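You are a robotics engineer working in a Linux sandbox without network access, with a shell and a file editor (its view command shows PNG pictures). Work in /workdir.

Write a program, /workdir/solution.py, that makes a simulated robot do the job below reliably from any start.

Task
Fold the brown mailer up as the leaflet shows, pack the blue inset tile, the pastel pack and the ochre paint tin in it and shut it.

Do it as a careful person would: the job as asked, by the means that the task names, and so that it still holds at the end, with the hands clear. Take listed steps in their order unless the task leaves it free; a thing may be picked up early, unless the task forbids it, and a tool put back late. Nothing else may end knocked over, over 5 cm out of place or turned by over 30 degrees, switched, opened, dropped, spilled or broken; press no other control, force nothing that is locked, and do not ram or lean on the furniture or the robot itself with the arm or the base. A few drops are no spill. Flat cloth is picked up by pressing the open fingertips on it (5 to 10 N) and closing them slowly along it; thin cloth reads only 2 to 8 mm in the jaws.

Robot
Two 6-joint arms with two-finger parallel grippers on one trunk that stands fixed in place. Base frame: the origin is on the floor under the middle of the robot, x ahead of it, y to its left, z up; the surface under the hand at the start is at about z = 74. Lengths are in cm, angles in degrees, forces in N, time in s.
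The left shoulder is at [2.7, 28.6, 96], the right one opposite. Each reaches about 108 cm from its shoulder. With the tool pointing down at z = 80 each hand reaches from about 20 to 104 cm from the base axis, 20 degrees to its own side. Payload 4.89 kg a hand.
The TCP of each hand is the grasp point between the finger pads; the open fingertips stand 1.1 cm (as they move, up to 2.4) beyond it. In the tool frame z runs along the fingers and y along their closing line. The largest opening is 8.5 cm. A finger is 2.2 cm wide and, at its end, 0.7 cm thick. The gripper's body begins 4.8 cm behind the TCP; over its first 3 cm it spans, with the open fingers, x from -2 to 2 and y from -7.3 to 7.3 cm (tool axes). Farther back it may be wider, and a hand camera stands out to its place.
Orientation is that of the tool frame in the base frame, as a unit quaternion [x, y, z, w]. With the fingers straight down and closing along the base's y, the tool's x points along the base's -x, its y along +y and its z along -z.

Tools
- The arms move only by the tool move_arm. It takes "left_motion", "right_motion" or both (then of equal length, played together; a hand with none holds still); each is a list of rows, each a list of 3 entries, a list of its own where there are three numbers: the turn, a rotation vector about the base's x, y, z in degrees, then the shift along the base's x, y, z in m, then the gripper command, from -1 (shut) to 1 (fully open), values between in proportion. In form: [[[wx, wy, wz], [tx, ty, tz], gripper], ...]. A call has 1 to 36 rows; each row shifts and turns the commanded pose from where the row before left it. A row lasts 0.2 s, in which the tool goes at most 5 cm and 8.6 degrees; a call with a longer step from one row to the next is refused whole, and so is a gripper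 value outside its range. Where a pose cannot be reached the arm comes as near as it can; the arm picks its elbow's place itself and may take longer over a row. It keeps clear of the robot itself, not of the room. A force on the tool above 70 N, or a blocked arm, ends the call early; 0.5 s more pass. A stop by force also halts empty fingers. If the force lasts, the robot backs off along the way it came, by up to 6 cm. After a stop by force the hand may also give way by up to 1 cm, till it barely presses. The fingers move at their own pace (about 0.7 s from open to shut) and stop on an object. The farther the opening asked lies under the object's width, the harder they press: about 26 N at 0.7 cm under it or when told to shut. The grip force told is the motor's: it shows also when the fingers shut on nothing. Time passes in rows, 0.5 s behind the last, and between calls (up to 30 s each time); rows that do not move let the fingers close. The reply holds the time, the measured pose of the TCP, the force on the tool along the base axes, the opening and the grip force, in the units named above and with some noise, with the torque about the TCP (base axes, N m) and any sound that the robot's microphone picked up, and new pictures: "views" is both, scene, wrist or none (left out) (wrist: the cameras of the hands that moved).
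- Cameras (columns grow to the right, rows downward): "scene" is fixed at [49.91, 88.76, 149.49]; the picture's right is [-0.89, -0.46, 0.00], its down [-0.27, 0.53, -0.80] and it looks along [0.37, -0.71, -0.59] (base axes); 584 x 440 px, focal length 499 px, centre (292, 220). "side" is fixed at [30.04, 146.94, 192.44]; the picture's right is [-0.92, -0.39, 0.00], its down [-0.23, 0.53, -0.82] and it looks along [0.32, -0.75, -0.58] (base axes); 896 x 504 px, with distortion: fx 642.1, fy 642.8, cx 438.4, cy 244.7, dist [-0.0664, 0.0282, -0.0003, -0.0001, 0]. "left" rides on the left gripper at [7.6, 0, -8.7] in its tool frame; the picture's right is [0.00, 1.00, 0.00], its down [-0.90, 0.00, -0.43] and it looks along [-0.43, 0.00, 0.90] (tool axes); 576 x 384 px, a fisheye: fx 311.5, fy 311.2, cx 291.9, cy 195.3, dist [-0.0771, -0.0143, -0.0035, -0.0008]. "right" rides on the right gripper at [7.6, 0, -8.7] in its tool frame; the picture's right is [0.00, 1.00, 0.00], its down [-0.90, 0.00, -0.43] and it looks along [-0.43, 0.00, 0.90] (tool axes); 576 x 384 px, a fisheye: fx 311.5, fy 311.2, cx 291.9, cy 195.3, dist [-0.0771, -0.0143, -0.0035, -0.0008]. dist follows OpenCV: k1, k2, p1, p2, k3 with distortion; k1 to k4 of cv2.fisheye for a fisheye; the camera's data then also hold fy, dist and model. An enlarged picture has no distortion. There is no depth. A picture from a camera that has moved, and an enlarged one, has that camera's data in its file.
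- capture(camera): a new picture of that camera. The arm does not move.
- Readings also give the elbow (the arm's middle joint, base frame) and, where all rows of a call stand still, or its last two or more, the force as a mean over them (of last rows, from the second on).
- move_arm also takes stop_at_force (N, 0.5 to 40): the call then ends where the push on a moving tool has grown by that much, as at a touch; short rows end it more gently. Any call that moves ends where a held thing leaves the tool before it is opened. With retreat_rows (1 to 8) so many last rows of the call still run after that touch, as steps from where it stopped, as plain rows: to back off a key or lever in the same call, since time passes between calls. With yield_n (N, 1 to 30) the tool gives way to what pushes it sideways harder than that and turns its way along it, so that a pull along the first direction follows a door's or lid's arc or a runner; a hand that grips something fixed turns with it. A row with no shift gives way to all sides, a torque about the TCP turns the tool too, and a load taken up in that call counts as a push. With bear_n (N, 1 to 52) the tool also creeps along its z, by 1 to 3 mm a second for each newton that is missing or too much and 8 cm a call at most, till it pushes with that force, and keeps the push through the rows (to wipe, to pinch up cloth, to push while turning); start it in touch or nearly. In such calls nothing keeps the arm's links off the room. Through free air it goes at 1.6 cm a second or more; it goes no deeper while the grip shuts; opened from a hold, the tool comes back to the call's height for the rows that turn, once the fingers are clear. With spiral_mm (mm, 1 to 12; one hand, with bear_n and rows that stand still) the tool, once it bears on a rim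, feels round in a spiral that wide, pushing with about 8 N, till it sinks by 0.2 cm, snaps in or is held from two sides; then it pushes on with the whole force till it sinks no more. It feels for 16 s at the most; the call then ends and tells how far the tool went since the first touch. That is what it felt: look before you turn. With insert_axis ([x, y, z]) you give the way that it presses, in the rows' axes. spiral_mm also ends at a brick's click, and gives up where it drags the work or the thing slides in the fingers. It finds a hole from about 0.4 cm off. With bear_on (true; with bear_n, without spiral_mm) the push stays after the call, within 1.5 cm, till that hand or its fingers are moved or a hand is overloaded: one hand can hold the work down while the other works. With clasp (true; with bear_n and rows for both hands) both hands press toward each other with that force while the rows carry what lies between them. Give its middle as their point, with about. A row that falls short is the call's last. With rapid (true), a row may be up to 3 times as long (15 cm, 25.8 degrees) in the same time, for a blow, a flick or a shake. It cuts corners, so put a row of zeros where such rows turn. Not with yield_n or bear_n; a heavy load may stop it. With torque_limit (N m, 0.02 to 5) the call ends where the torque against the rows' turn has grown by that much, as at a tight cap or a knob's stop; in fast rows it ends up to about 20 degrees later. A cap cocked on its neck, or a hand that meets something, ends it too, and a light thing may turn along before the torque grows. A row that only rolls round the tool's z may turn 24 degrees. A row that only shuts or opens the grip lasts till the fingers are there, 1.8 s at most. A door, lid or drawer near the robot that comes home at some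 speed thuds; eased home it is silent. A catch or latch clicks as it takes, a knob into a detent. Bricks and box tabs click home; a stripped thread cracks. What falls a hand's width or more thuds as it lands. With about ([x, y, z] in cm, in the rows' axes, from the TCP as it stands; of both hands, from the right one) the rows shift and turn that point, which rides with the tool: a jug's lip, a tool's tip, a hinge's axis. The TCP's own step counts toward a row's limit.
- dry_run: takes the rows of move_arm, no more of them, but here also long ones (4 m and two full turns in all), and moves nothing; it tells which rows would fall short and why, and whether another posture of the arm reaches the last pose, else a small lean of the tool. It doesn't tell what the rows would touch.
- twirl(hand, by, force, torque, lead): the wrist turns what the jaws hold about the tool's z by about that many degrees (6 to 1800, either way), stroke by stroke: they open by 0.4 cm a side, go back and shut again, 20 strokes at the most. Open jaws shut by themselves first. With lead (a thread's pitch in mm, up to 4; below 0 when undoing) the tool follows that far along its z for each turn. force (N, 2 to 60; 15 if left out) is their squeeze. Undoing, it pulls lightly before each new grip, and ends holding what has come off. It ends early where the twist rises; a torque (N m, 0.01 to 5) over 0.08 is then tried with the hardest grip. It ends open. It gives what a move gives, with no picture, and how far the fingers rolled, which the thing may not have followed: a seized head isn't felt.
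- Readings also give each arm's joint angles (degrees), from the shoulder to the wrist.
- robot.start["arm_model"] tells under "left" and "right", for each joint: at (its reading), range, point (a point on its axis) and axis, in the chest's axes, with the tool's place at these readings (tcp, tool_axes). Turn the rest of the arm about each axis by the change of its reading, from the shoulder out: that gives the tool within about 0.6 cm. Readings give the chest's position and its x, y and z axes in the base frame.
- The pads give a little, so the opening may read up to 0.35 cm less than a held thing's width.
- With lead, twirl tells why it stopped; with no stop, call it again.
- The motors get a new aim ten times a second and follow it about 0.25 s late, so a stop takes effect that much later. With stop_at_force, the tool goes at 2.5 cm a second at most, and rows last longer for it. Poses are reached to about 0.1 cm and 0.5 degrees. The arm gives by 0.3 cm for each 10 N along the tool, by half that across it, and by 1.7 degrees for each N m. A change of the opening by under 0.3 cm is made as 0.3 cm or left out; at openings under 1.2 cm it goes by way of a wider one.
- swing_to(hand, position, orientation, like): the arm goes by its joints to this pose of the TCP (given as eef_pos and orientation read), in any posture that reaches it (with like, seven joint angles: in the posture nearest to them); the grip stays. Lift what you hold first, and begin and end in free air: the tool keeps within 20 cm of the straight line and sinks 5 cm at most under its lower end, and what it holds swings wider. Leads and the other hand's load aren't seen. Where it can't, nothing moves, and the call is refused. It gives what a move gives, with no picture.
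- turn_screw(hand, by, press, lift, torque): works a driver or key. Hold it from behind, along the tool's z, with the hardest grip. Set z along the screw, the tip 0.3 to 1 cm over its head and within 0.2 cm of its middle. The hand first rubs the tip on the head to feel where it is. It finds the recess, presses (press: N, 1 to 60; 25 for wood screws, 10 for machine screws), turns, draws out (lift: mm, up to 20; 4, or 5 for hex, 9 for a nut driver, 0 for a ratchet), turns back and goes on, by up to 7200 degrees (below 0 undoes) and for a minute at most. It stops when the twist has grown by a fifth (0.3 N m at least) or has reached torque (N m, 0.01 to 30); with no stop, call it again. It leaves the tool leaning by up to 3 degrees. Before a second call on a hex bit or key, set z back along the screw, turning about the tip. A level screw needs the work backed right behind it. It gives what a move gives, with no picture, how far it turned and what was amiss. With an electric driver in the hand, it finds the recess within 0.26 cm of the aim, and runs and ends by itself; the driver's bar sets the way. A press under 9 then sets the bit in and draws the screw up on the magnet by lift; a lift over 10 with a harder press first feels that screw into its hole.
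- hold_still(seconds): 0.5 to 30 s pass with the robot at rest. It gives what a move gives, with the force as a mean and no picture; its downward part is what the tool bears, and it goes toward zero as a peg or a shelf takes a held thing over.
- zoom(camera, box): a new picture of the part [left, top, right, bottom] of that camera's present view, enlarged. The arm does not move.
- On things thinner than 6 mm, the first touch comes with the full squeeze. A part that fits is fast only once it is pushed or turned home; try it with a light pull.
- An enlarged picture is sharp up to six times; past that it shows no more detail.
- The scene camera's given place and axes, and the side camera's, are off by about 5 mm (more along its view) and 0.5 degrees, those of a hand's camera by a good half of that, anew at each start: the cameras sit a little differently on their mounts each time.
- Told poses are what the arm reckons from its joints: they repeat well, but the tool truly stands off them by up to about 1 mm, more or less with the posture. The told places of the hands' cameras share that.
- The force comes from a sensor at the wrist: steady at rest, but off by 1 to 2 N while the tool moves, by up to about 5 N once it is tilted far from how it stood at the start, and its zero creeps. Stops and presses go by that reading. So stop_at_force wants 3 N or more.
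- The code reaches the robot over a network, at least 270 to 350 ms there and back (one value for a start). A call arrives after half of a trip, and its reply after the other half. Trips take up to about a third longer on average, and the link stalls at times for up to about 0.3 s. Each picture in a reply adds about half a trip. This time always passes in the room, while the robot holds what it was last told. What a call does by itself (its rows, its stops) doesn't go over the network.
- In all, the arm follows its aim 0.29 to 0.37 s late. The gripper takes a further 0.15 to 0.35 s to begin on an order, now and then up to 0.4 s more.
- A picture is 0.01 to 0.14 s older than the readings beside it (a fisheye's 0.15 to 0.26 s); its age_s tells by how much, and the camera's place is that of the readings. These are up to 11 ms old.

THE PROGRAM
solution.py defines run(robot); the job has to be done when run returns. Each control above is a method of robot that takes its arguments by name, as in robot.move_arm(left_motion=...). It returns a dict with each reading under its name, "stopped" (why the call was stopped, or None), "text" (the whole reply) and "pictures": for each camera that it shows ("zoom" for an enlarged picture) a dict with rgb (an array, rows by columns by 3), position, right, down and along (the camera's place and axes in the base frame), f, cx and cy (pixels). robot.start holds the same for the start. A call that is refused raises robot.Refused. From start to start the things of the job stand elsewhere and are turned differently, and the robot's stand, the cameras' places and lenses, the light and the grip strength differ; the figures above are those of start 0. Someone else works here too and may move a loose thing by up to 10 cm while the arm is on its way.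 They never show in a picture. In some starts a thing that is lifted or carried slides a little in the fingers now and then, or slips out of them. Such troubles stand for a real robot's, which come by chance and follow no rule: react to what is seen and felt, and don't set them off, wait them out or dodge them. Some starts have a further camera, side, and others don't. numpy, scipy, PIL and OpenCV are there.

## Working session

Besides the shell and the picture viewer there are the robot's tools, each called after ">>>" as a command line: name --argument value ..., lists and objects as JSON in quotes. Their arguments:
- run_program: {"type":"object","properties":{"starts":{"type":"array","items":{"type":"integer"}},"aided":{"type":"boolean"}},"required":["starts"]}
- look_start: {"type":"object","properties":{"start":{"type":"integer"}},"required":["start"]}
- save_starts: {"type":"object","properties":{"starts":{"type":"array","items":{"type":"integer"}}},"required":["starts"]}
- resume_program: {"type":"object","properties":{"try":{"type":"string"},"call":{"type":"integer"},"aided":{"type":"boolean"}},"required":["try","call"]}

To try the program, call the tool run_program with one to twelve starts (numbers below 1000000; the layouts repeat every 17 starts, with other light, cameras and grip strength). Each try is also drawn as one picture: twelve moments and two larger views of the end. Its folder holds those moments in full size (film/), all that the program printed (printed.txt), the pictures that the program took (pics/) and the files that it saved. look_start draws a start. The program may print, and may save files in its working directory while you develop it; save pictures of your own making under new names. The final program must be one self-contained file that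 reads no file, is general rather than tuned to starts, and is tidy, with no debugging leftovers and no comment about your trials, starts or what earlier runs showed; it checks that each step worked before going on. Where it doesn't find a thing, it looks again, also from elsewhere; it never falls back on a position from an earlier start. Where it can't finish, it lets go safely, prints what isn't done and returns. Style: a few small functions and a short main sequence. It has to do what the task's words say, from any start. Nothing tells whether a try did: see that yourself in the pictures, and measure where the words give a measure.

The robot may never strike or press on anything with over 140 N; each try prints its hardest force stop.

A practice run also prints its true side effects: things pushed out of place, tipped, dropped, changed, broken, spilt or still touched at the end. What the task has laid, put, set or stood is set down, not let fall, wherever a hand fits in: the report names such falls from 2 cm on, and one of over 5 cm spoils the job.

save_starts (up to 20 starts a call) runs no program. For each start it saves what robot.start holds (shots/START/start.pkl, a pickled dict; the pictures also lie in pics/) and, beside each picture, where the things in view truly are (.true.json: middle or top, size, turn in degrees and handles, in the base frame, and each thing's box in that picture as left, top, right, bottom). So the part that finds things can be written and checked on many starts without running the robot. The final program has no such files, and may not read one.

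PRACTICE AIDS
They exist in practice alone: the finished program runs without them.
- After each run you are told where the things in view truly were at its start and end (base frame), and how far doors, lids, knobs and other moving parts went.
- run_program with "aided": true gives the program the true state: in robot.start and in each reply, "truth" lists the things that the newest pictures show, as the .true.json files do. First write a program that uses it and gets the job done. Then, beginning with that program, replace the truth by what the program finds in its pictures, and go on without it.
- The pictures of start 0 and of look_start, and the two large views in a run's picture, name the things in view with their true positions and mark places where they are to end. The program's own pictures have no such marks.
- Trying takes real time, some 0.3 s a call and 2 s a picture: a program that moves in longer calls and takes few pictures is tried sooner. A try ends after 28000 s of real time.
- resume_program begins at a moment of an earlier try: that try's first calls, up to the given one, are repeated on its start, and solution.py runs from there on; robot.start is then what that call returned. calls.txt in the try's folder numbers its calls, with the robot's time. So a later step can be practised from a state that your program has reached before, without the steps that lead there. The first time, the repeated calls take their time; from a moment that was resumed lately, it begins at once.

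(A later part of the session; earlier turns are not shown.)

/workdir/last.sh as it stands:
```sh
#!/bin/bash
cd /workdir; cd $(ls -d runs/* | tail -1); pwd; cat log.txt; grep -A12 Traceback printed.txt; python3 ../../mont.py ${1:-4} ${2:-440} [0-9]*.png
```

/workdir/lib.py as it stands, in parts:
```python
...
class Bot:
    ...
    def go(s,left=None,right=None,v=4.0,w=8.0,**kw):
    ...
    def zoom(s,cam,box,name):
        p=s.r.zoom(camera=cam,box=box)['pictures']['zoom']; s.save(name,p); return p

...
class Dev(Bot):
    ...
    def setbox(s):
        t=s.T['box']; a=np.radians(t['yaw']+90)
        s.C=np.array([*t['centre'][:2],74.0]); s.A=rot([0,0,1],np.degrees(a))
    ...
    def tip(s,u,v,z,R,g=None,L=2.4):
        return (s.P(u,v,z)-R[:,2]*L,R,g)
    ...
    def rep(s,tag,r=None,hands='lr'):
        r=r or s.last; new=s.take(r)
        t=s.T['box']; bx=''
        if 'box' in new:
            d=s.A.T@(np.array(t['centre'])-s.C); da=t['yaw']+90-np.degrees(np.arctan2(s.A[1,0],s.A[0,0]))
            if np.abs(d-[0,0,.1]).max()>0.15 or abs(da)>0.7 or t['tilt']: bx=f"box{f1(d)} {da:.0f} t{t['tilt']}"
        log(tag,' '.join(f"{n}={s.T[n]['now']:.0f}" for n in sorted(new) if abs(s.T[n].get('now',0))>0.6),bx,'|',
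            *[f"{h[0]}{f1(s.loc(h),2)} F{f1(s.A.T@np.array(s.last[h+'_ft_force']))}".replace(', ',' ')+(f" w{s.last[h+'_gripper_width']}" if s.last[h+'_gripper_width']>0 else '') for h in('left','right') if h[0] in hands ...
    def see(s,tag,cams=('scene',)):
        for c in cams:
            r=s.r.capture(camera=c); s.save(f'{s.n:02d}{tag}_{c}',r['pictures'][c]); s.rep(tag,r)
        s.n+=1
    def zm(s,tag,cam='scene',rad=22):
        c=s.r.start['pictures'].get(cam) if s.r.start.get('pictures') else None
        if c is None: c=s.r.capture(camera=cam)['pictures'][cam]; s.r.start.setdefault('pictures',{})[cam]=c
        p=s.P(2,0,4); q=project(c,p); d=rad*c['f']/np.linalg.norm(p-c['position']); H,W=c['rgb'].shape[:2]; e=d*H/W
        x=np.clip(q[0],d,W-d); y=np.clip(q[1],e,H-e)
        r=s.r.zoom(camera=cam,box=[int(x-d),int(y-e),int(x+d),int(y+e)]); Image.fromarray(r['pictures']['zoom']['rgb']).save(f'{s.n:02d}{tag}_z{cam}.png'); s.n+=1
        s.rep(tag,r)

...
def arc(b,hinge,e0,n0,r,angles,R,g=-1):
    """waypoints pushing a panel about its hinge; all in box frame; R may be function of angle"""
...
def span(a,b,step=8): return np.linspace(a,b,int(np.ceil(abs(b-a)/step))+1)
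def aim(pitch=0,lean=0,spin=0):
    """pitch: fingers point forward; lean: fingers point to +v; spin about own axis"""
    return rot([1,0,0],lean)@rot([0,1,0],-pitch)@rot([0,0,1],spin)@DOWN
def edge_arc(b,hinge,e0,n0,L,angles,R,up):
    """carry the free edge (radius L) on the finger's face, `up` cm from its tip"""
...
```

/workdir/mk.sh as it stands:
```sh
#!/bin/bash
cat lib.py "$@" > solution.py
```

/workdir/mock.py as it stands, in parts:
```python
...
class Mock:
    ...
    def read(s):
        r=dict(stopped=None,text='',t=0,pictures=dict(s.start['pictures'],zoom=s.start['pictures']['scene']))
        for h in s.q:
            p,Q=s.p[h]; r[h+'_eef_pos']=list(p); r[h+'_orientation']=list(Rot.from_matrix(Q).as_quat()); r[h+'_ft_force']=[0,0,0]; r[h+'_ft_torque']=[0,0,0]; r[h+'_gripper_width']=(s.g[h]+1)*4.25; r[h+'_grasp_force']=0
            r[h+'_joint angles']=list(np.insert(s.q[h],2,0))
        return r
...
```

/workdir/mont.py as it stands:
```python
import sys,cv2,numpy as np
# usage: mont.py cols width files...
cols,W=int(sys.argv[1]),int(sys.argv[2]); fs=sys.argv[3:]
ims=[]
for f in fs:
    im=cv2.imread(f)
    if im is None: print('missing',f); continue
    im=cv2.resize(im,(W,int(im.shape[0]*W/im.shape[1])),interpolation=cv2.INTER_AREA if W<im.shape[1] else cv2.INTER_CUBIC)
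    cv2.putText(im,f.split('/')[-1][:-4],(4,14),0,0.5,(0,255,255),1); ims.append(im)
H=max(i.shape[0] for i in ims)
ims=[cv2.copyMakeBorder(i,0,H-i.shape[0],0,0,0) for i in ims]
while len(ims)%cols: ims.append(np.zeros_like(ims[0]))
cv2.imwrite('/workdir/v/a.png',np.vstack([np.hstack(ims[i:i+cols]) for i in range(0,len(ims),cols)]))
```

```bash
cd /workdir && cat mock.py && cat kin.py && ls runs v shots/0 shots/0/pics
```

```text
import numpy as np,pickle,json,itertools
from kin import *
def segd(a,b,c,d):
    s=np.linspace(0,1,9)[:,None]; P=a+(b-a)*s; t=np.clip((P-c)@(d-c)/max((d-c)@(d-c),1e-9),0,1)
    return np.linalg.norm(P-(c+t[:,None]*(d-c)),axis=1).min()
def caps(h,q,g):
    p,Q,P,A=fk(h,q,True); T=lambda x,y,z:p+Q@np.array([x,y,z]); w=(g+1)/2
    w1=P[3]; w2=P[4]; w3=P[5]; ax=unit(w2-w1)
    L=[('fore',P[2],w1,4.5),('w1',w1-ax*2,w2+ax*1,4.3),('w2',w2,w3+unit(w3-w2)*1,4.3),('w3',w3,T(0,0,-13.5),4.0),('cam',T(3,0,-11),T(7.8,0,-9.5),1.8),('con',T(-4.2,0,-9.5),T(-4.2,0,-11),1.4),('palm',T(0,-2.3,-8.5),T(0,2.3,-8.5),2.0)]
    for s in(1,-1):
        L+=[('pad',T(0,s*(0.3+4.3*w),1.6-1.3*w),T(0,s*(.5+4.3*w),-1.5-1.3*w),0.9),('link',T(0,s*(1.6+4.6*w),-2.2-1.3*w),T(0,s*(5.2+0.6*w),-6.3-2*w),1.3)]
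    return L
class Mock:
    def __init__(s,n=5,truth=True):
        s.start=pickle.load(open(f'/workdir/shots/{n}/start.pkl','rb'))
        s.start['truth']=[t for c in s.start['pictures'] for t in json.load(open(f'/workdir/shots/{n}/pics/000_{c}.true.json'))['things']]
        s.q={h:np.array(s.start[h+'_joint angles'])[J] for h in('left','right')}; s.g={h:1 for h in s.q}
        s.p={h:fk(h,s.q[h]) for h in s.q}; s.k=0
    def read(s):
        r=dict(stopped=None,text='',t=0,pictures=dict(s.start['pictures'],zoom=s.start['pictures']['scene']))
        for h in s.q:
            p,Q=s.p[h]; r[h+'_eef_pos']=list(p); r[h+'_orientation']=list(Rot.from_matrix(Q).as_quat()); r[h+'_ft_force']=[0,0,0]; r[h+'_ft_torque']=[0,0,0]; r[h+'_gripper_width']=(s.g[h]+1)*4.25; r[h+'_grasp_force']=0
            r[h+'_joint angles']=list(np.insert(s.q[h],2,0))
        return r
    def move_arm(s,left_motion=None,right_motion=None,**kw):
        import traceback
        s.k+=1; M=dict(left=left_motion,right=right_motion); worst={}
        def note(k,v,x):
            if k not in worst or v<worst[k][0]: worst[k]=(round(float(v),1),x)
        for i in range(len(left_motion or right_motion)):
            for h,m in M.items():
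                if not m: continue
                w,t,g=m[i]; assert np.linalg.norm(w)<=(8.6 if not kw.get('rapid') else 25) and np.linalg.norm(t)<=0.05
                p,Q=s.p[h]; s.p[h]=(p+100*np.array(t),Rot.from_rotvec(w,degrees=True).as_matrix()@Q); s.g[h]=g
                q,e=ik(h,*s.p[h],s.q[h]); dq=np.abs(q-s.q[h]).max(); s.q[h]=q
                if e>0.1: note(h+' reach',-e,(i,f1(q,0)))
                if dq>20: note(h+' jump',-dq,i)
                if q[2]<20: note(h+' elbow',q[2],i)
                if abs(np.sin(np.radians(q[4])))<0.26: note(h+' wristsing',abs(q[4]),i)
            C={h:caps(h,s.q[h],s.g[h]) for h in s.q}
            for a in C['left']:
                for c in C['right']:
                    d=segd(a[1],a[2],c[1],c[2])-a[3]-c[3]
                    if d<3: note('arms',d,(i,a[0],c[0]))
            for h in C:
                w=fk(h,s.q[h],True)[2][3:5]; d=min(np.hypot(max(0,x[0]-15),max(0,x[2]-80)) for x in w)
                if d<11: note(h+' body',d,i)
                for a in C[h]:
                    if a[0]=='pad': continue
                    for t in np.linspace(0,1,5):
                        x=a[1]+(a[2]-a[1])*t; d=np.hypot(max(0,59-x[0]),max(0,x[2]-74))-a[3]
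                        if d<1: note(h+' table',d,(i,a[0]))
        if worst: print('call',s.k,'line',[f.lineno for f in traceback.extract_stack()[-5:-1] if 'solution' in f.filename],worst)
        return s.read()
    def capture(s,**k): return s.read()
    zoom=hold_still=capture
if __name__=='__main__':
    import sys,os; sys.path.insert(0,'/workdir'); os.makedirs('/tmp/m',exist_ok=True); os.chdir('/tmp/m')
    import solution; solution.run(Mock(int(sys.argv[1]) if sys.argv[1:] else 5))
import pickle,numpy as np
from lib import *
_S=pickle.load(open('/workdir/shots/0/start.pkl','rb')); AM=_S['arm_model']; CH=np.array([0,0,96.])
J=[0,1,3,4,5,6]
def fk(h,q,full=False):
    m=AM[h]; R=np.eye(3); t=np.zeros(3); P=[];A=[]
    for k,j in enumerate(J):
        p=np.array(m['point'][j]); a=unit(m['axis'][j])
        P.append(R@p+t+CH); A.append(R@a)
        r=Rot.from_rotvec(a*np.radians(q[k]-m['at'][j])).as_matrix()
        t=R@(p-r@p)+t; R=R@r
    p=R@np.array(m['tcp'])+t+CH; Q=R@np.array(m['tool_axes']).T
    return (p,Q,np.array(P),np.array(A)) if full else (p,Q)
def q0(h): return np.array([AM[h]['at'][j] for j in J])
def lim(h): return np.array([AM[h]['range'][j] for j in J])
def ik(h,p,R,q=None,it=40):
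    q=q0(h) if q is None else np.array(q,float); L=lim(h)
    for i in range(it):
        x,Q,P,A=fk(h,q,True)
        e=np.r_[p-x,20*Rot.from_matrix(R@Q.T).as_rotvec()]
        if np.linalg.norm(e)<0.01: break
        Jm=np.vstack([np.cross(A,x-P).T,20*A.T])
        d=Jm.T@np.linalg.solve(Jm@Jm.T+0.5*np.eye(6),e)
        d*=min(1,0.3/np.abs(d).max())
        q=np.clip(q+np.degrees(d),L[:,0],L[:,1])
    return q,np.linalg.norm(e)
if __name__=='__main__':
    np.set_printoptions(precision=1,suppress=True)
    print(fk('right',[15.6,63.2,5.7,49.2,84.5,14.6]))
    for name,z in dict(down=[0,0,-1],f30=[.5,0,-.866],f60=[.866,0,-.5],b15=[-.26,0,-.966],b30=[-.5,0,-.866],b45=[-.7,0,-.7],l30=[0,.5,-.866],l60=[0,.866,-.5],r30=[0,-.5,-.866]).items():
        print(name)
        for y in (-20,-5,10):
            row=[]
            for zz in (76,86,96):
                xs=[x for x in range(55,125,2) if ik('right',np.array([x,y,zz]),frame(z,[0,1,0.001]))[1]<0.1]
                row.append(max(xs) if xs else None)
            print('  y',y,'max x at z 76,86,96:',row)
runs:
002_start5
003_start5
004_start5
005_start5
006_start5
007_start5
008_start5
009_start5
010_start10
011_start10
012_start10
013_start10
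014_start10
015_start10

shots/0:
pics
start.pkl

shots/0/pics:
000_left.json
000_left.png
000_left.true.json
000_right.json
000_right.png
000_right.true.json
000_scene.json
000_scene.png
000_scene.true.json
000_side.json
000_side.png
000_side.true.json

v:
a.png
b.png
m0.png
m1.png
m2.png
```

View /workdir/start0/pics/000_scene.png

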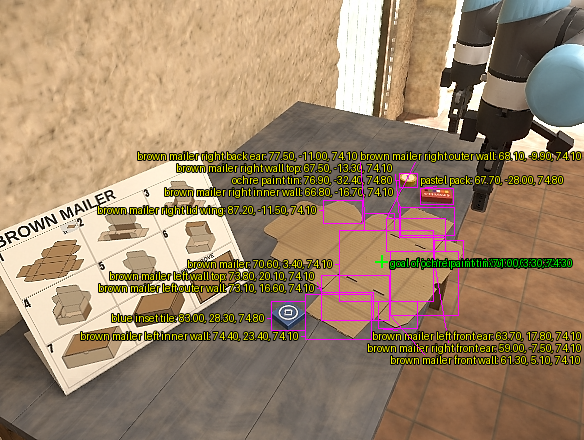

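View /workdir/start0/pics/000_side.png

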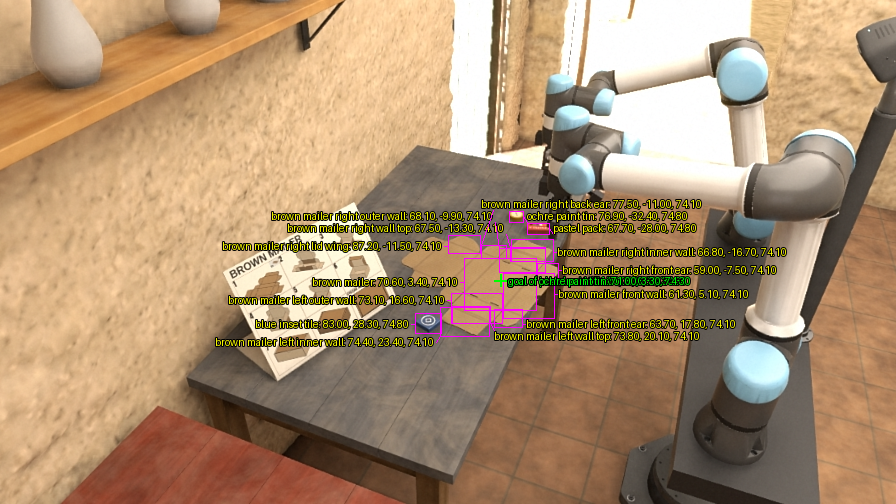

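```bash
cd /workdir && ./last.sh; python3 -c "
import json
for t in json.load(open('shots/0/pics/000_scene.true.json'))['things']: print(t)
"
```

```text
/workdir/runs/015_start10
x  box[0.7, -0.9, 0.1] 1 t0 | l[3.54 0.0 3.53] F[-0.8 -0.6 0.2] w5.91 r[-1.04 -31.01 18.57] F[-0.2 -0.3 0.4]
a   | l[3.5 2.01 1.23] F[0.2 -0.9 -0.3] r[-15.44 -5.95 -2.38] F[0.7 -0.7 0.1]
hold   | l[3.51 1.99 0.47] F[-3.3 0.5 14.1] r[-15.46 -5.96 -2.39] F[0.9 -0.8 0.5]
lift B=1 F=42 box[0.2, -0.0, 0.3] 1 t1 | l[3.74 2.0 0.54] F[3.3 -0.4 14.4] r[-10.65 -5.98 2.47] F[-3.9 -2.8 -1.9]
F90 B=1 F=82 box[0.3, -0.0, 0.2] 1 t1 | l[3.76 1.99 0.52] F[3.6 -0.9 13.8] r[-7.62 -5.97 4.16] F[-3.9 -1.7 -2.1]
back F=49 box[0.3, -0.0, 0.1] 1 t0 | l[3.73 2.0 0.47] F[3.5 -1.0 13.2] r[-10.38 -5.98 3.1] F[0.5 -0.9 0.4]
F110 F=103 box[0.3, -0.0, 0.1] 1 t0 | l[3.72 2.0 0.47] F[3.9 -1.1 13.4] r[-5.98 -5.92 4.12] F[-3.3 -0.4 3.1]
back F=53 box[0.3, -0.0, 0.1] 1 t0 | l[3.72 2.0 0.47] F[3.5 -1.0 13.1] r[-10.38 -5.95 3.08] F[1.0 -1.3 0.1]
later F=53 box[0.3, -0.0, 0.1] 1 t0 | l[3.72 2.0 0.47] F[3.5 -1.0 13.1] r[-10.38 -5.95 3.08] F[1.0 -1.3 0.1]
F130 F=124 box[0.3, -0.0, 0.1] 1 t0 | l[3.69 2.0 0.47] F[2.6 -0.9 12.9] r[-4.48 -5.93 3.44] F[-2.2 -0.5 3.8]
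back F=65 box[0.3, -0.0, 0.1] 1 t0 | l[3.68 1.99 0.47] F[2.7 -0.5 13.3] r[-10.37 -6.0 3.08] F[0.8 -1.6 0.0]
F150 F=137 eFL=-5 eFR=-5 box[1.2, -0.4, 0.1] 6 t0 | l[3.69 2.09 0.47] F[1.3 1.4 13.4] r[-1.72 -5.94 3.28] F[-5.2 -1.9 1.9]
back F=75 eFL=-1 eFR=-1 box[1.2, -0.4, 0.1] 6 t0 | l[3.69 2.08 0.47] F[1.3 1.3 13.5] r[-10.35 -5.97 3.03] F[1.1 -1.2 0.7]
F165 F=144 eFL=-20 eFR=-20 box[1.5, -0.4, 0.1] 6 t0 | l[3.72 2.07 0.47] F[2.8 0.7 12.6] r[-1.22 -5.95 2.68] F[-7.8 -1.6 10.5]
back F=81 eFL=-8 eFR=-8 box[1.5, -0.4, 0.1] 6 t0 | l[3.71 2.06 0.47] F[2.1 1.1 13.4] r[-10.37 -5.98 3.1] F[0.6 -0.9 -0.1]
later F=81 eFL=-8 eFR=-8 box[1.4, -0.5, 0.1] 7 t0 | l[3.71 2.06 0.47] F[2.1 1.1 13.4] r[-10.37 -5.98 3.1] F[0.6 -0.9 -0.1]
F F=81 eFL=-8 eFR=-8 box[1.4, -0.5, 0.1] 7 t0 | l[3.71 2.06 0.47] F[2.1 1.1 13.4] r[-10.37 -5.98 3.1] F[0.6 -0.9 -0.1]
{'name': 'brown mailer', 'centre': [70.6, 3.4, 74.1], 'size': [20.6, 12.8, 0.3], 'yaw': -101.0, 'tilt': 0, 'foot_top_z': [74.0, 74.3], 'box': [339, 230, 433, 301]}
{'name': 'blue inset tile', 'centre': [83.0, 28.3, 74.8], 'size': [5.0, 5.0, 1.6], 'yaw': -108.0, 'tilt': 0, 'foot_top_z': [74.0, 75.6], 'box': [271, 301, 305, 330]}
{'name': 'brown mailer inside', 'top': [71.0, 3.3, 74.3], 'size': [16.2, 10.1], 'yaw': -101.0}
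{'name': 'pastel pack', 'centre': [67.7, -28.0, 74.8], 'size': [8.0, 4.2, 1.7], 'yaw': 19.0, 'tilt': 0, 'foot_top_z': [74.0, 75.7], 'box': [420, 188, 453, 204]}
{'name': 'ochre paint tin', 'centre': [76.9, -32.4, 74.8], 'size': [4.8, 4.8, 1.7], 'yaw': -62.0, 'tilt': 0, 'foot_top_z': [74.0, 75.7], 'box': [399, 173, 417, 187]}
{'name': 'brown mailer right inner wall', 'centre': [66.8, -16.7, 74.1], 'handles': [[66.4, -19.0, 74.1]], 'moves': 'turns', 'axis': [-0.98, 0.19, 0.0], 'pivot': [67.4, -13.6, 74.1], 'now': 0.0, 'shut_open': [90.0, 0.0], 'box': [400, 207, 454, 235]}
{'name': 'brown mailer right wall top', 'centre': [67.5, -13.3, 74.1], 'moves': 'turns', 'axis': [-0.98, 0.19, 0.0], 'pivot': [67.5, -13.0, 74.1], 'now': 0.0, 'shut_open': [90.0, 0.0], 'box': [399, 218, 445, 237]}
{'name': 'brown mailer right outer wall', 'centre': [68.1, -9.9, 74.1], 'moves': 'turns', 'axis': [-0.98, 0.19, 0.0], 'pivot': [68.7, -6.8, 74.1], 'now': 0.0, 'shut_open': [90.0, 0.0], 'box': [386, 218, 445, 251]}
{'name': 'brown mailer right back ear', 'centre': [77.5, -11.0, 74.1], 'handles': [[76.7, -13.2, 74.1]], 'moves': 'turns', 'axis': [-0.98, 0.19, 0.0], 'pivot': [78.2, -8.2, 74.1], 'now': 0.0, 'shut_open': [90.0, 0.0], 'box': [364, 213, 394, 230]}
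{'name': 'brown mailer right front ear', 'centre': [59.0, -7.5, 74.1], 'handles': [[58.9, -9.9, 74.1]], 'moves': 'turns', 'axis': [-0.98, 0.19, 0.0], 'pivot': [59.3, -4.7, 74.1], 'now': -0.0, 'shut_open': [90.0, 0.0], 'box': [434, 240, 463, 262]}
{'name': 'brown mailer left front ear', 'centre': [63.7, 17.8, 74.1], 'handles': [[64.6, 20.0, 74.1]], 'moves': 'turns', 'axis': [0.98, -0.19, 0.0], 'pivot': [63.0, 15.0, 74.1], 'now': -0.0, 'shut_open': [90.0, 0.0], 'box': [378, 301, 417, 328]}
{'name': 'brown mailer right lid wing', 'centre': [87.2, -11.5, 74.1], 'handles': [[88.1, -14.0, 74.1]], 'moves': 'turns', 'axis': [-0.98, 0.19, 0.0], 'pivot': [87.4, -9.2, 74.1], 'now': 0.0, 'shut_open': [90.0, 0.0], 'box': [323, 200, 362, 223]}
{'name': 'brown mailer front wall', 'centre': [61.3, 5.1, 74.1], 'moves': 'turns', 'axis': [0.19, 0.98, 0.0], 'pivot': [64.3, 4.6, 74.1], 'now': 0.0, 'shut_open': [90.0, 0.0], 'box': [390, 251, 458, 315]}
{'name': 'brown mailer left outer wall', 'centre': [73.1, 16.6, 74.1], 'moves': 'turns', 'axis': [0.98, -0.19, 0.0], 'pivot': [72.5, 13.5, 74.1], 'now': 0.0, 'shut_open': [90.0, 0.0], 'box': [321, 275, 389, 320]}
{'name': 'brown mailer left wall top', 'centre': [73.8, 20.1, 74.1], 'moves': 'turns', 'axis': [0.98, -0.19, 0.0], 'pivot': [73.7, 19.7, 74.1], 'now': 0.0, 'shut_open': [90.0, 0.0], 'box': [321, 292, 373, 320]}
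{'name': 'brown mailer left inner wall', 'centre': [74.4, 23.4, 74.1], 'handles': [[74.8, 25.7, 74.1]], 'moves': 'turns', 'axis': [0.98, -0.19, 0.0], 'pivot': [73.8, 20.4, 74.1], 'now': 0.0, 'shut_open': [90.0, 0.0], 'box': [305, 294, 371, 339]}
```

```bash
cd /workdir && python3 -c "import mujoco" 2>&1 | tail -1; nproc; cat >> lib.py <<'EOF'
def reach(o): return -3.27+np.sqrt(5.7**2-(o/2-0.6)**2)
def G(o): return o/4.25-1
def around(b,hinge,e0,n0,r,angles,R,off=1.35):
    """finger parallel to the hinge, its side pushes the panel"""
    out=[]
    for a in angles:
        t=np.radians(a); e=np.cos(t)*np.array(e0)+np.sin(t)*np.array(n0); n=np.cos(t)*np.array(n0)-np.sin(t)*np.array(e0)
        out.append(b.tip(*(np.array(hinge)+r*e-off*n),b.A@R,-1))
    return out
EOF
cat > t.py <<'EOF'
def run(robot):
    b=Dev(robot); b.see('x',['scene']); b.setbox()
    b.go(left=[b.tip(22,6,32,b.A@aim(12,0),1)]); b.see('top',['left'])
    b.zoom('left',[150,60,430,340],'topz')
    RL=b.A@aim(0,-35)
    RR=aim(33,0); H=([-6.4,-2,.15],[-1,0,0],[0,0,1])
    w=edge_arc(b,*H,6.3,span(-10,48),RR,2.0)
    b.go(left=[b.tip(3.5,2,5,RL,-1),b.tip(3.5,2,1.2,RL,-1)],right=[b.tip(-15.5,-4,5,b.A@RR,-1),b.tip(-15.5,-4,-2.5,b.A@RR)]); b.rep('a')
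    b.go(left=[b.tip(3.5,2,-0.2,RL,-1)],v=0.3); b.rep('hold')
    H=([-6.4,-4,.15],[-1,0,0],[0,0,1])
    b.go(right=edge_arc(b,*H,6.3,span(-10,48),RR,2.0),v=1)
    way=arc(b,*H,4.6,span(44,110),RR)
    for wait in (0,25,0):
        b.go(right=way,v=1); b.see('F',['right'])
        if wait: robot.hold_still(seconds=wait); b.see('held',['right'])
        b.go(right=way[::-1],v=1); b.see('back',['right'])
    way=arc(b,*H,4.6,span(44,135),RR)
    b.go(right=way,v=1); b.see('F',['right'])
    b.go(right=way[::-1],v=1); b.see('back',['right']); b.setbox()
    a=b.T['F']['now']; t=np.radians(a); ew=np.array([-np.cos(t),0,np.sin(t)]); nw=np.array([np.sin(t),0,np.cos(t)])
    R=aim(90-a,0); H=(np.array([-6.4,-10,.15])+3.6*ew,[0,-1,0],nw)
    way=around(b,*H,4,span(-20,160,12),R)
    b.go(right=[b.tip(-13,-6,5,b.A@R),way[0]])
    for n in (10,13,16):
        b.go(right=way[:n],v=1.5); b.see('ear',['right'])
        b.go(right=way[:n][::-1][:-2],v=1.5); b.see('back',['right'])
    b.zm('E')
EOF
./mk.sh t.py; python3 - <<'EOF'
import re
s=open('/workdir/mock.py').read()
s=s.replace("zoom=hold_still=capture","zoom=hold_still=capture")
open('/workdir/mock.py','w').write(s)
EOF
python3 mock.py 10
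```

```text
2
call 1 line [151, 41] {'left reach': (-31.6, (9, [19.0, 80.0, 2.0, 56.0, 95.0, 23.0])), 'left jump': (-23.7, 8), 'left elbow': (2.0, 8)}
call 2 line [156, 41] {'left reach': (-6.9, (0, [18.0, 76.0, 2.0, 72.0, 90.0, 23.0])), 'left elbow': (2.0, 0), 'left jump': (-21.9, 1)}
call 13 line [171, 41] {'right reach': (-8.3, (10, [11.0, 86.0, 111.0, 273.0, 96.0, 0.0])), 'right table': (0.2, (10, 'link'))}
call 14 line [173, 41] {'right reach': (-8.6, (2, [9.0, 84.0, 114.0, 273.0, 94.0, 0.0])), 'right table': (0.1, (5, 'link'))}
call 15 line [174, 41] {'right reach': (-8.6, (7, [9.0, 84.0, 114.0, 273.0, 94.0, 0.0])), 'right table': (0.1, (5, 'link'))}
call 16 line [173, 41] {'right reach': (-8.6, (3, [9.0, 84.0, 114.0, 273.0, 94.0, 0.0])), 'right table': (0.1, (6, 'link'))}
call 17 line [174, 41] {'right reach': (-8.6, (10, [9.0, 84.0, 114.0, 273.0, 94.0, 0.0])), 'right table': (0.1, (8, 'link'))}
call 18 line [173, 41] {'right reach': (-8.6, (3, [9.0, 84.0, 114.0, 273.0, 94.0, 0.0])), 'right table': (0.1, (6, 'link'))}
call 19 line [174, 41] {'right reach': (-8.6, (13, [9.0, 84.0, 114.0, 273.0, 94.0, 0.0])), 'right table': (0.1, (11, 'link'))}
```

>>> resume_program --try "runs/011_start10" --call 11 --aided true

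```text
start 10: the program ran to its end; ended at 118 s after 40 calls; force stops 0; side effects: order box is still touched; picture: runs/016_start10/film.png
truly, at the start (base frame, cm): brown mailer middle [69.8, -6.6, 74.1], turned -85.0 degrees; blue inset tile middle [67.7, 30.1, 74.8], turned -88.0 degrees; brown mailer inside top [70.2, -6.6, 74.3], turned -85.0 degrees; pastel pack middle [71.6, -40.9, 74.8], turned -16.0 degrees; ochre paint tin middle [91.8, -38.0, 74.8], turned -88.0 degrees; brown mailer left inner wall middle [67.9, 13.7, 74.1], turned to 0.0 degrees (shut 90.0, open 0.0); brown mailer left front ear middle [59.2, 5.3, 74.1], turned to -0.0 degrees (shut 90.0, open 0.0); brown mailer left wall top middle [68.2, 10.3, 74.1], turned to 0.0 degrees (shut 90.0, open 0.0); brown mailer left outer wall middle [68.5, 6.8, 74.1], turned to 0.0 degrees (shut 90.0, open 0.0); brown mailer right inner wall middle [71.6, -27.0, 74.1], turned to 0.0 degrees (shut 90.0, open 0.0); brown mailer left back ear middle [78.0, 7.0, 74.1], turned to 0.0 degrees (shut 90.0, open 0.0); brown mailer right wall top middle [71.3, -23.6, 74.1], turned to 0.0 degrees (shut 90.0, open 0.0); brown mailer right front ear middle [61.5, -20.3, 74.1], turned to -0.0 degrees (shut 90.0, open 0.0); brown mailer front wall middle [60.3, -7.5, 74.1], turned to 0.0 degrees (shut 90.0, open 0.0); brown mailer right outer wall middle [71.0, -20.1, 74.1], turned to 0.0 degrees (shut 90.0, open 0.0); brown mailer right back ear middle [80.3, -18.6, 74.1], turned to 0.0 degrees (shut 90.0, open 0.0)
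truly, at the end (base frame, cm): brown mailer middle [62.0, -4.9, 74.1], turned -88.0 degrees; blue inset tile middle [67.7, 30.1, 74.8], turned -88.0 degrees; brown mailer inside top [62.4, -4.9, 74.3], turned -88.0 degrees; pastel pack middle [71.6, -40.9, 74.8], turned -16.0 degrees; ochre paint tin middle [91.8, -38.0, 74.8], turned -88.0 degrees; brown mailer right front ear middle [57.0, -15.5, 78.2], turned to 82.5 degrees (shut 90.0, open 0.0); brown mailer back wall middle [71.5, -4.6, 74.1], turned to 0.0 degrees (shut 90.0, open 0.0); brown mailer right outer wall middle [62.4, -18.4, 74.2], turned to 0.2 degrees (shut 90.0, open 0.0); brown mailer left outer wall middle [61.5, 8.6, 74.2], turned to 0.2 degrees (shut 90.0, open 0.0); brown mailer right wall top middle [62.6, -21.9, 74.2], turned to -0.0 degrees (shut 90.0, open 0.0); brown mailer left back ear middle [70.9, 8.3, 74.2], turned to 0.0 degrees (shut 90.0, open 0.0); brown mailer front wall middle [54.1, -5.2, 76.9], turned to 61.3 degrees (shut 90.0, open 0.0); brown mailer right inner wall middle [62.7, -25.3, 74.2], turned to -0.0 degrees (shut 90.0, open 0.0); brown mailer left wall top middle [61.4, 12.0, 74.2], turned to -0.0 degrees (shut 90.0, open 0.0); brown mailer left front ear middle [53.7, 7.6, 76.8], turned to 0.0 degrees (shut 90.0, open 0.0); brown mailer lid middle [80.9, -4.3, 74.2], turned to -0.0 degrees (shut 90.0, open 0.0)
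truly, parts that move: brown mailer left inner wall turns from 90 (shut) to 0 (open) degrees: 0 at the start, 0 to 0 on the way, -0 at the end; brown mailer left front ear turns from 90 (shut) to 0 (open) degrees: -0 at the start, -0 to -0 on the way, 0 at the end; brown mailer left wall top turns from 90 (shut) to 0 (open) degrees: 0 at the start, 0 to 0 on the way, -0 at the end; brown mailer left outer wall turns from 90 (shut) to 0 (open) degrees: 0 at the start, 0 to 0.3 on the way, 0.2 at the end; brown mailer right inner wall turns from 90 (shut) to 0 (open) degrees: 0 at the start, 0 to 0 on the way, -0 at the end; brown mailer left back ear turns from 90 (shut) to 0 (open) degrees: 0 at the start, 0 to 0 on the way, 0 at the end; brown mailer right wall top turns from 90 (shut) to 0 (open) degrees: 0 at the start, 0 to 0 on the way, -0 at the end; brown mailer right front ear turns from 90 (shut) to 0 (open) degrees: -0 at the start, -0 to 154.6 on the way, 82.5 at the end
```

```bash
cd /workdir && ./last.sh
```

```text
/workdir/runs/016_start10
x  box[0.7, -0.9, 0.1] 1 t0 | l[3.54 0.0 3.53] F[-0.8 -0.6 0.2] w5.91 r[-1.04 -31.01 18.57] F[-0.2 -0.3 0.4]
top   | l[21.98 5.99 31.98] F[-0.5 -1.1 -0.4] w8.53 r[-2.25 -30.06 18.57] F[0.1 -0.1 0.1]
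a   | l[3.52 1.96 1.22] F[0.5 -0.5 0.2] r[-15.53 -3.96 -2.49] F[0.4 -1.0 0.8]
hold   | l[3.55 1.97 0.48] F[-3.5 0.1 14.1] r[-15.56 -3.98 -2.46] F[0.7 -1.2 1.0]
F F=104 box[0.3, -0.0, 0.1] 1 t0 | l[3.8 1.97 0.47] F[3.8 -0.3 12.0] r[-6.02 -3.95 4.06] F[-3.1 -0.1 2.4]
back F=53 box[0.3, -0.0, 0.1] 1 t0 | l[3.8 1.97 0.47] F[3.5 -0.3 12.1] r[-10.74 -3.94 2.73] F[0.8 -0.7 0.1]
F F=103 box[0.3, -0.0, 0.1] 1 t0 | l[3.79 1.97 0.47] F[3.4 -0.5 12.2] r[-6.05 -3.91 4.05] F[-3.1 0.5 1.9]
held F=103 box[0.3, -0.0, 0.1] 1 t0 | l[3.79 1.97 0.47] F[3.4 -0.5 12.2] r[-6.05 -3.91 4.05] F[-3.1 0.5 1.9]
back F=60 box[0.3, -0.0, 0.1] 1 t0 | l[3.76 1.95 0.47] F[2.3 -0.3 12.4] r[-10.79 -3.98 2.72] F[1.3 -1.0 0.5]
F F=104 box[0.3, -0.0, 0.1] 1 t0 | l[3.76 1.95 0.47] F[2.4 -0.4 12.0] r[-5.99 -3.95 4.05] F[-3.0 -0.2 2.5]
back F=60 box[0.3, -0.0, 0.1] 1 t0 | l[3.76 1.95 0.47] F[2.0 -0.2 12.4] r[-10.71 -3.93 2.69] F[0.5 -1.4 0.2]
F F=130 box[0.3, -0.0, 0.1] 1 t0 | l[3.75 1.95 0.47] F[2.2 -0.5 12.3] r[-4.2 -3.97 3.11] F[-1.4 -0.2 4.1]
back F=70 box[0.3, -0.0, 0.1] 1 t0 | l[3.75 1.95 0.47] F[1.6 -0.2 12.7] r[-10.75 -3.97 2.7] F[1.2 -0.7 0.1]
ear F=81 eFR=89  | l[3.45 1.89 0.48] F[1.5 -0.8 12.3] r[-3.99 -11.46 4.97] F[-0.8 -2.1 -0.2]
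back F=70 eFR=45  | l[3.45 1.89 0.48] F[1.2 -0.0 12.3] r[-8.69 -14.03 3.19] F[0.4 -1.2 0.1]
ear F=69 eFR=127  | l[3.45 1.89 0.48] F[1.5 -0.4 12.9] r[-3.9 -8.84 5.07] F[0.8 -1.6 0.4]
back F=65 eFR=67  | l[3.45 1.89 0.48] F[1.4 -0.1 12.4] r[-8.7 -14.03 3.21] F[1.2 -0.7 -0.1]
ear F=62 eFR=154  | l[3.44 1.9 0.48] F[1.3 -0.3 12.6] r[-5.25 -6.67 4.5] F[0.9 -1.3 0.8]
back F=61 eFR=82  | l[3.44 1.9 0.48] F[0.9 0.2 12.4] r[-8.73 -14.03 3.21] F[0.7 -0.9 0.4]
E F=61 eFR=82  | l[3.44 1.9 0.48] F[0.9 0.2 12.4] r[-8.73 -14.03 3.21] F[0.7 -0.9 0.4]
```

View /workdir/v/a.png

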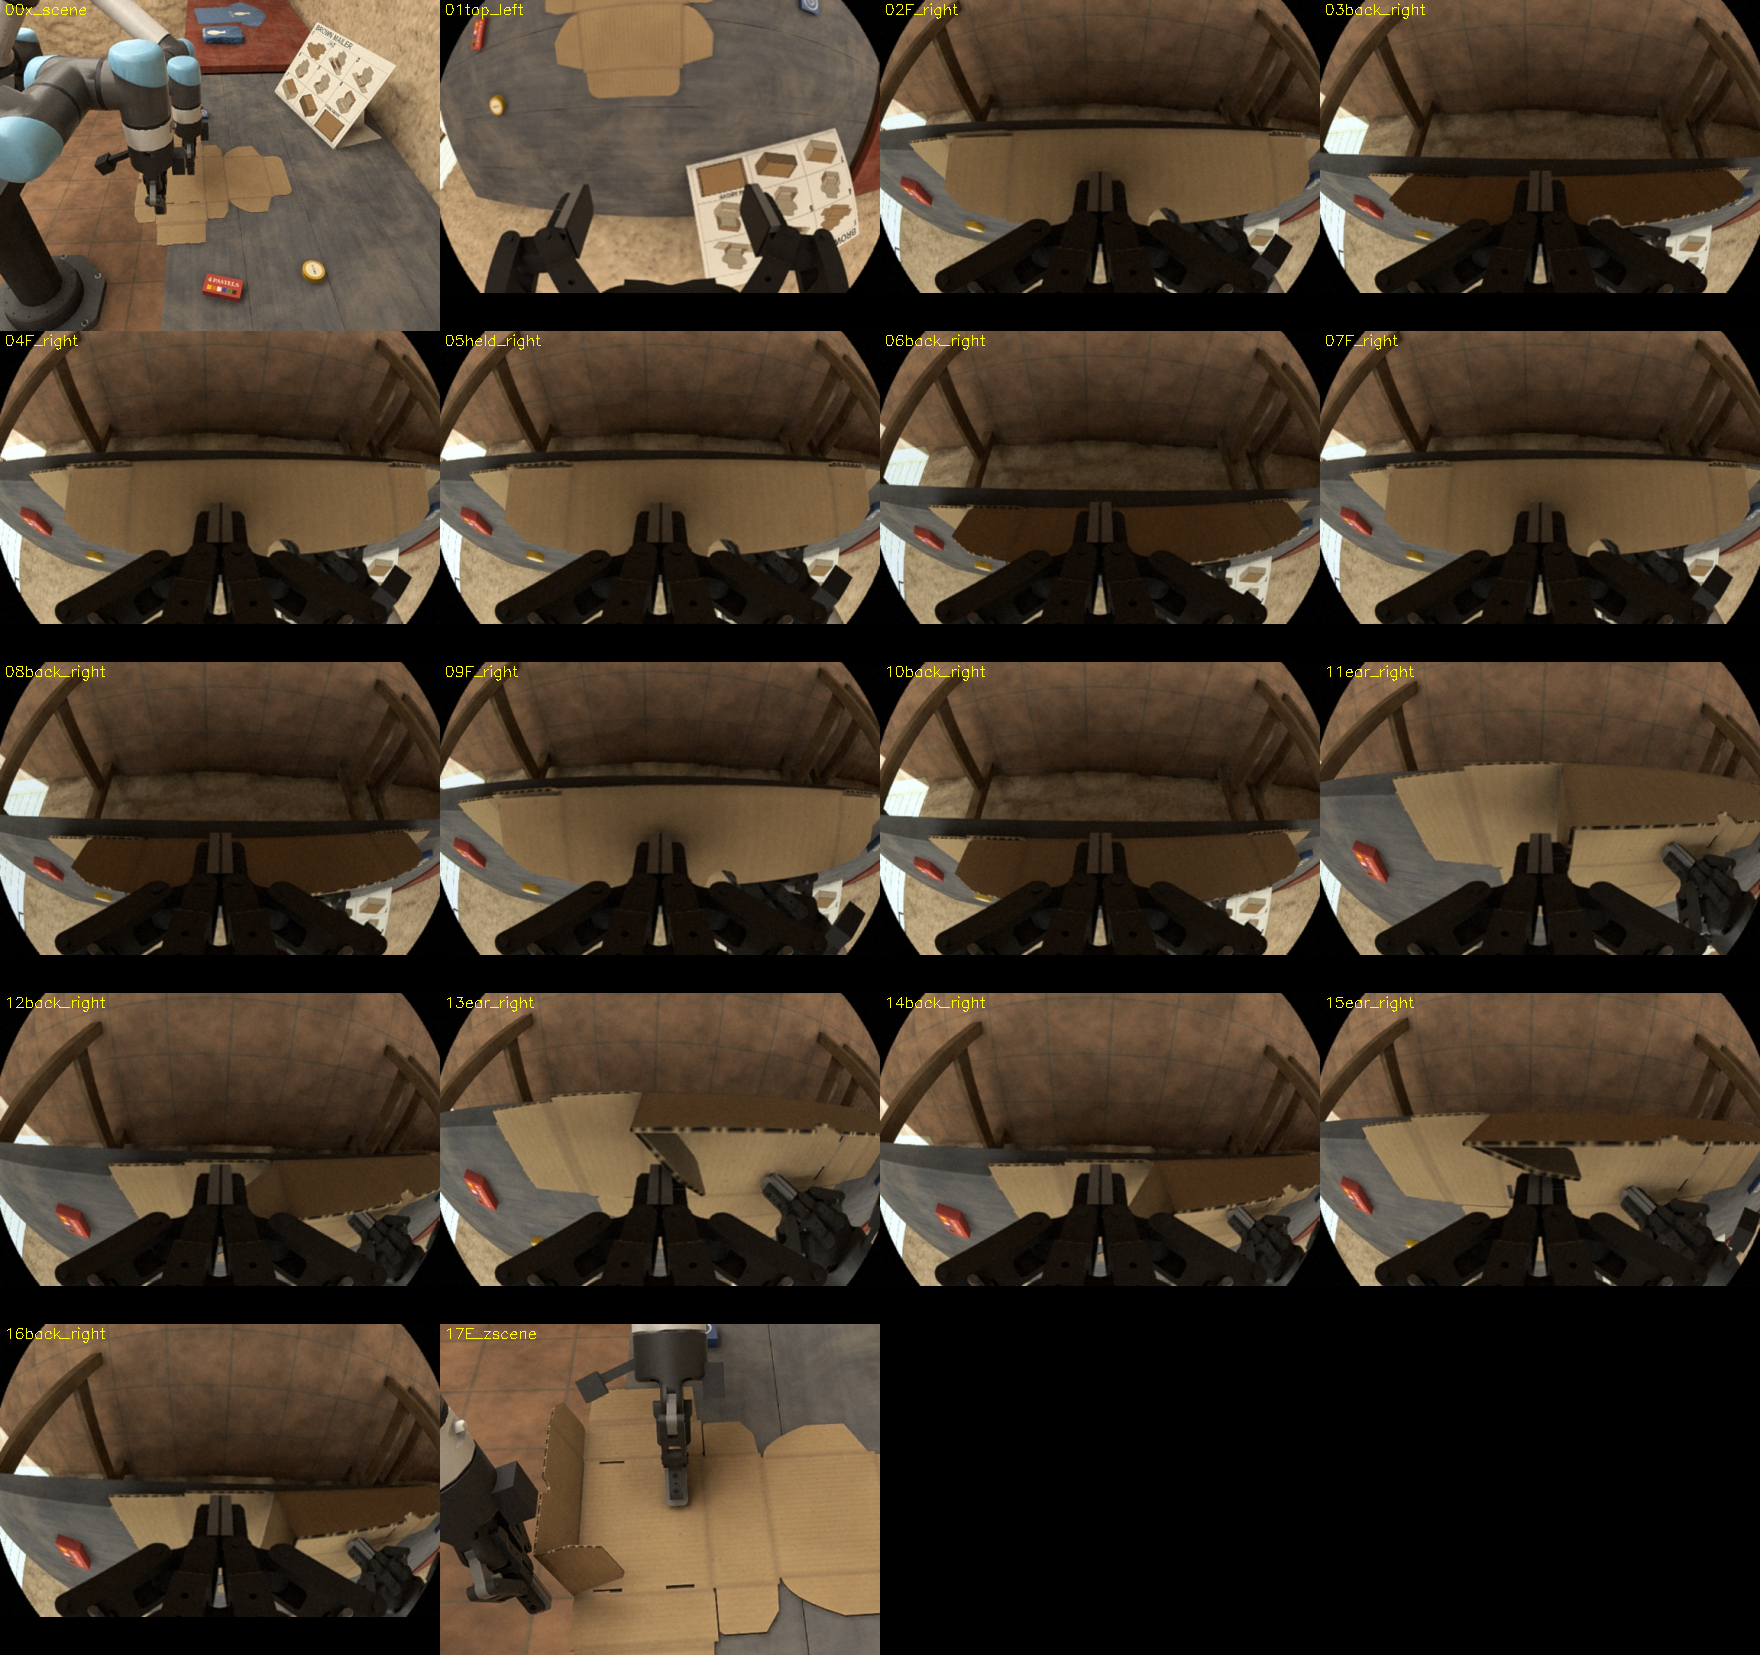

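```bash
cd /workdir && cat runs/016_start10/calls.txt | cut -c1-100 | tail -45; ls runs/016_start10; cat ortho.py
```

```text
7 15.5 s move_arm
8 17.6 s move_arm
9 19.8 s move_arm
10 21.2 s move_arm
11 21.4 s capture
12 21.9 s capture
13 24.9 s move_arm
14 25.2 s capture
15 25.8 s zoom
16 29.5 s move_arm
17 31.5 s move_arm
18 34.8 s move_arm
19 37.8 s move_arm
20 38.1 s capture
21 41.3 s move_arm
22 41.6 s capture
23 44.9 s move_arm
24 45.2 s capture
25 71.2 s hold_still
26 71.5 s capture
27 74.8 s move_arm
28 75.1 s capture
29 78.3 s move_arm
30 78.6 s capture
31 81.9 s move_arm
32 82.2 s capture
33 86.1 s move_arm
34 86.3 s capture
35 90.2 s move_arm
36 90.5 s capture
37 92.8 s move_arm
38 95.8 s move_arm
39 96.1 s capture
40 98.9 s move_arm
41 99.2 s capture
42 103.3 s move_arm
43 103.6 s capture
44 107.1 s move_arm
45 107.4 s capture
46 112.0 s move_arm
47 112.3 s capture
48 116.3 s move_arm
49 116.6 s capture
50 117.2 s capture
51 117.7 s zoom
00x_scene.pkl
00x_scene.png
01top_left.pkl
01top_left.png
02F_right.pkl
02F_right.png
03back_right.pkl
03back_right.png
04F_right.pkl
04F_right.png
05held_right.pkl
05held_right.png
06back_right.pkl
06back_right.png
07F_right.pkl
07F_right.png
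08back_right.pkl
08back_right.png
09F_right.pkl
09F_right.png
10back_right.pkl
10back_right.png
11ear_right.pkl
11ear_right.png
12back_right.pkl
12back_right.png
13ear_right.pkl
13ear_right.png
14back_right.pkl
14back_right.png
15ear_right.pkl
15ear_right.png
16back_right.pkl
16back_right.png
17E_zscene.png
calls.txt
film
film.png
log.txt
pics
printed.txt
solution.py
topz.pkl
topz.png
import pickle,sys,numpy as np,cv2
from lib import *
S=4
xs=np.arange(45,135,1/S); ys=np.arange(-65,65,1/S)
P=np.stack(np.broadcast_arrays(xs[::-1,None],ys[None,::-1],74.0),-1)
ims=[]
for s in range(17):
    d=pickle.load(open(f'shots/{s}/start.pkl','rb')); out=np.zeros(P.shape,np.uint8)
    for n in ['side','left','right']:
        c=d['pictures'][n]; q=project(c,P).astype(np.float32)
        im=cv2.remap(c['rgb'],q[...,0]-.5,q[...,1]-.5,cv2.INTER_LINEAR)
        m=(im.sum(-1)>0)
        if n!='side': m&=(P[...,0]<72)&((P[...,1]>-8) if n=='left' else (P[...,1]<-8))
        out[m]=im[m]
    out=out[...,::-1].copy()
    for x in (59,): 
        for y in range(-60,61,10): cv2.circle(out,(int((65-y)*S),int((135-x)*S)),1,(0,255,0),-1)
    cv2.putText(out,str(s),(5,15),0,.6,(0,255,255)); ims.append(out)
ims=ims[:16]
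cv2.imwrite('v/a.png',np.vstack([np.hstack(ims[i:i+4]) for i in range(0,16,4)]))
```

```bash
cd /workdir && cat > t.py <<'EOF'
def run(robot):
    b=Dev(robot); b.see('x',['scene']); b.setbox(); b.C-=b.A@[0.3,0,0]
    RR=aim(33,0)
    H=([-6.4,-4,.15],[-1,0,0],[0,0,1])
    way=arc(b,*H,4.6,span(44,135),RR)
    for wait in (10,20,30,60,120):
        b.go(right=way[-1:],v=1)
        while wait>0: robot.hold_still(seconds=min(30,wait)); wait-=30
        r=robot.hold_still(seconds=1); b.last=r; b.see('held',['right'])
        b.go(right=way[::-1],v=1); b.see('back',['right'])
        b.go(right=way,v=1)
    b.go(right=way[::-1],v=1); robot.hold_still(seconds=30); b.see('back',['right'])
EOF
./mk.sh t.py
```

```text
(no output)
```

>>> resume_program --try "runs/016_start10" --call 33 --aided true

```text
start 10: the program ran to its end; ended at 425 s after 43 calls; force stops 0; side effects: order box is still touched; picture: runs/017_start10/film.png
truly, at the start (base frame, cm): brown mailer middle [69.8, -6.6, 74.1], turned -85.0 degrees; blue inset tile middle [67.7, 30.1, 74.8], turned -88.0 degrees; brown mailer inside top [70.2, -6.6, 74.3], turned -85.0 degrees; pastel pack middle [71.6, -40.9, 74.8], turned -16.0 degrees; ochre paint tin middle [91.8, -38.0, 74.8], turned -88.0 degrees; brown mailer left inner wall middle [67.9, 13.7, 74.1], turned to 0.0 degrees (shut 90.0, open 0.0); brown mailer left front ear middle [59.2, 5.3, 74.1], turned to -0.0 degrees (shut 90.0, open 0.0); brown mailer left wall top middle [68.2, 10.3, 74.1], turned to 0.0 degrees (shut 90.0, open 0.0); brown mailer left outer wall middle [68.5, 6.8, 74.1], turned to 0.0 degrees (shut 90.0, open 0.0); brown mailer right inner wall middle [71.6, -27.0, 74.1], turned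 to 0.0 degrees (shut 90.0, open 0.0); brown mailer left back ear middle [78.0, 7.0, 74.1], turned to 0.0 degrees (shut 90.0, open 0.0); brown mailer right wall top middle [71.3, -23.6, 74.1], turned to 0.0 degrees (shut 90.0, open 0.0); brown mailer right front ear middle [61.5, -20.3, 74.1], turned to -0.0 degrees (shut 90.0, open 0.0); brown mailer front wall middle [60.3, -7.5, 74.1], turned to 0.0 degrees (shut 90.0, open 0.0); brown mailer right outer wall middle [71.0, -20.1, 74.1], turned to 0.0 degrees (shut 90.0, open 0.0); brown mailer right back ear middle [80.3, -18.6, 74.1], turned to 0.0 degrees (shut 90.0, open 0.0)
truly, at the end (base frame, cm): brown mailer middle [62.0, -5.0, 74.1], turned -88.0 degrees; blue inset tile middle [67.7, 30.1, 74.8], turned -88.0 degrees; brown mailer inside top [62.4, -5.0, 74.3], turned -88.0 degrees; pastel pack middle [71.6, -40.9, 74.8], turned -16.0 degrees; ochre paint tin middle [91.8, -38.0, 74.8], turned -88.0 degrees; brown mailer front wall middle [55.0, -5.3, 77.2], turned to 79.0 degrees (shut 90.0, open 0.0); brown mailer back wall middle [71.6, -4.6, 74.1], turned to 0.0 degrees (shut 90.0, open 0.0); brown mailer right front ear middle [55.6, -18.1, 77.1], turned to -0.0 degrees (shut 90.0, open 0.0); brown mailer left outer wall middle [61.5, 8.5, 74.2], turned to 0.0 degrees (shut 90.0, open 0.0); brown mailer left back ear middle [70.9, 8.3, 74.2], turned to 0.0 degrees (shut 90.0, open 0.0); brown mailer left front ear middle [54.5, 7.6, 77.1], turned to -0.0 degrees (shut 90.0, open 0.0); brown mailer left wall top middle [61.3, 12.0, 74.2], turned to -0.0 degrees (shut 90.0, open 0.0); brown mailer lid middle [80.9, -4.2, 74.2], turned to -0.0 degrees (shut 90.0, open 0.0); brown mailer right outer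 wall middle [62.6, -18.5, 74.2], turned to 0.0 degrees (shut 90.0, open 0.0); brown mailer right back ear middle [72.0, -17.4, 74.2], turned to 0.0 degrees (shut 90.0, open 0.0); brown mailer left inner wall middle [61.2, 15.4, 74.2], turned to -0.0 degrees (shut 90.0, open 0.0)
truly, parts that move: brown mailer left inner wall turns from 90 (shut) to 0 (open) degrees: 0 at the start, 0 to 0 on the way, -0 at the end; brown mailer left front ear turns from 90 (shut) to 0 (open) degrees: -0 at the start, -0.1 to -0 on the way, -0 at the end; brown mailer left wall top turns from 90 (shut) to 0 (open) degrees: 0 at the start, 0 to 0 on the way, -0 at the end; brown mailer left outer wall turns from 90 (shut) to 0 (open) degrees: 0 at the start, 0 to 0.3 on the way, 0 at the end; brown mailer right inner wall turns from 90 (shut) to 0 (open) degrees: 0 at the start, 0 to 0 on the way, -0 at the end; brown mailer left back ear turns from 90 (shut) to 0 (open) degrees: 0 at the start, 0 to 0 on the way, 0 at the end; brown mailer right wall top turns from 90 (shut) to 0 (open) degrees: 0 at the start, 0 to 0 on the way, -0 at the end; brown mailer right front ear turns from 90 (shut) to 0 (open) degrees: -0 at the start, -0.1 to -0 on the way, -0 at the end
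```

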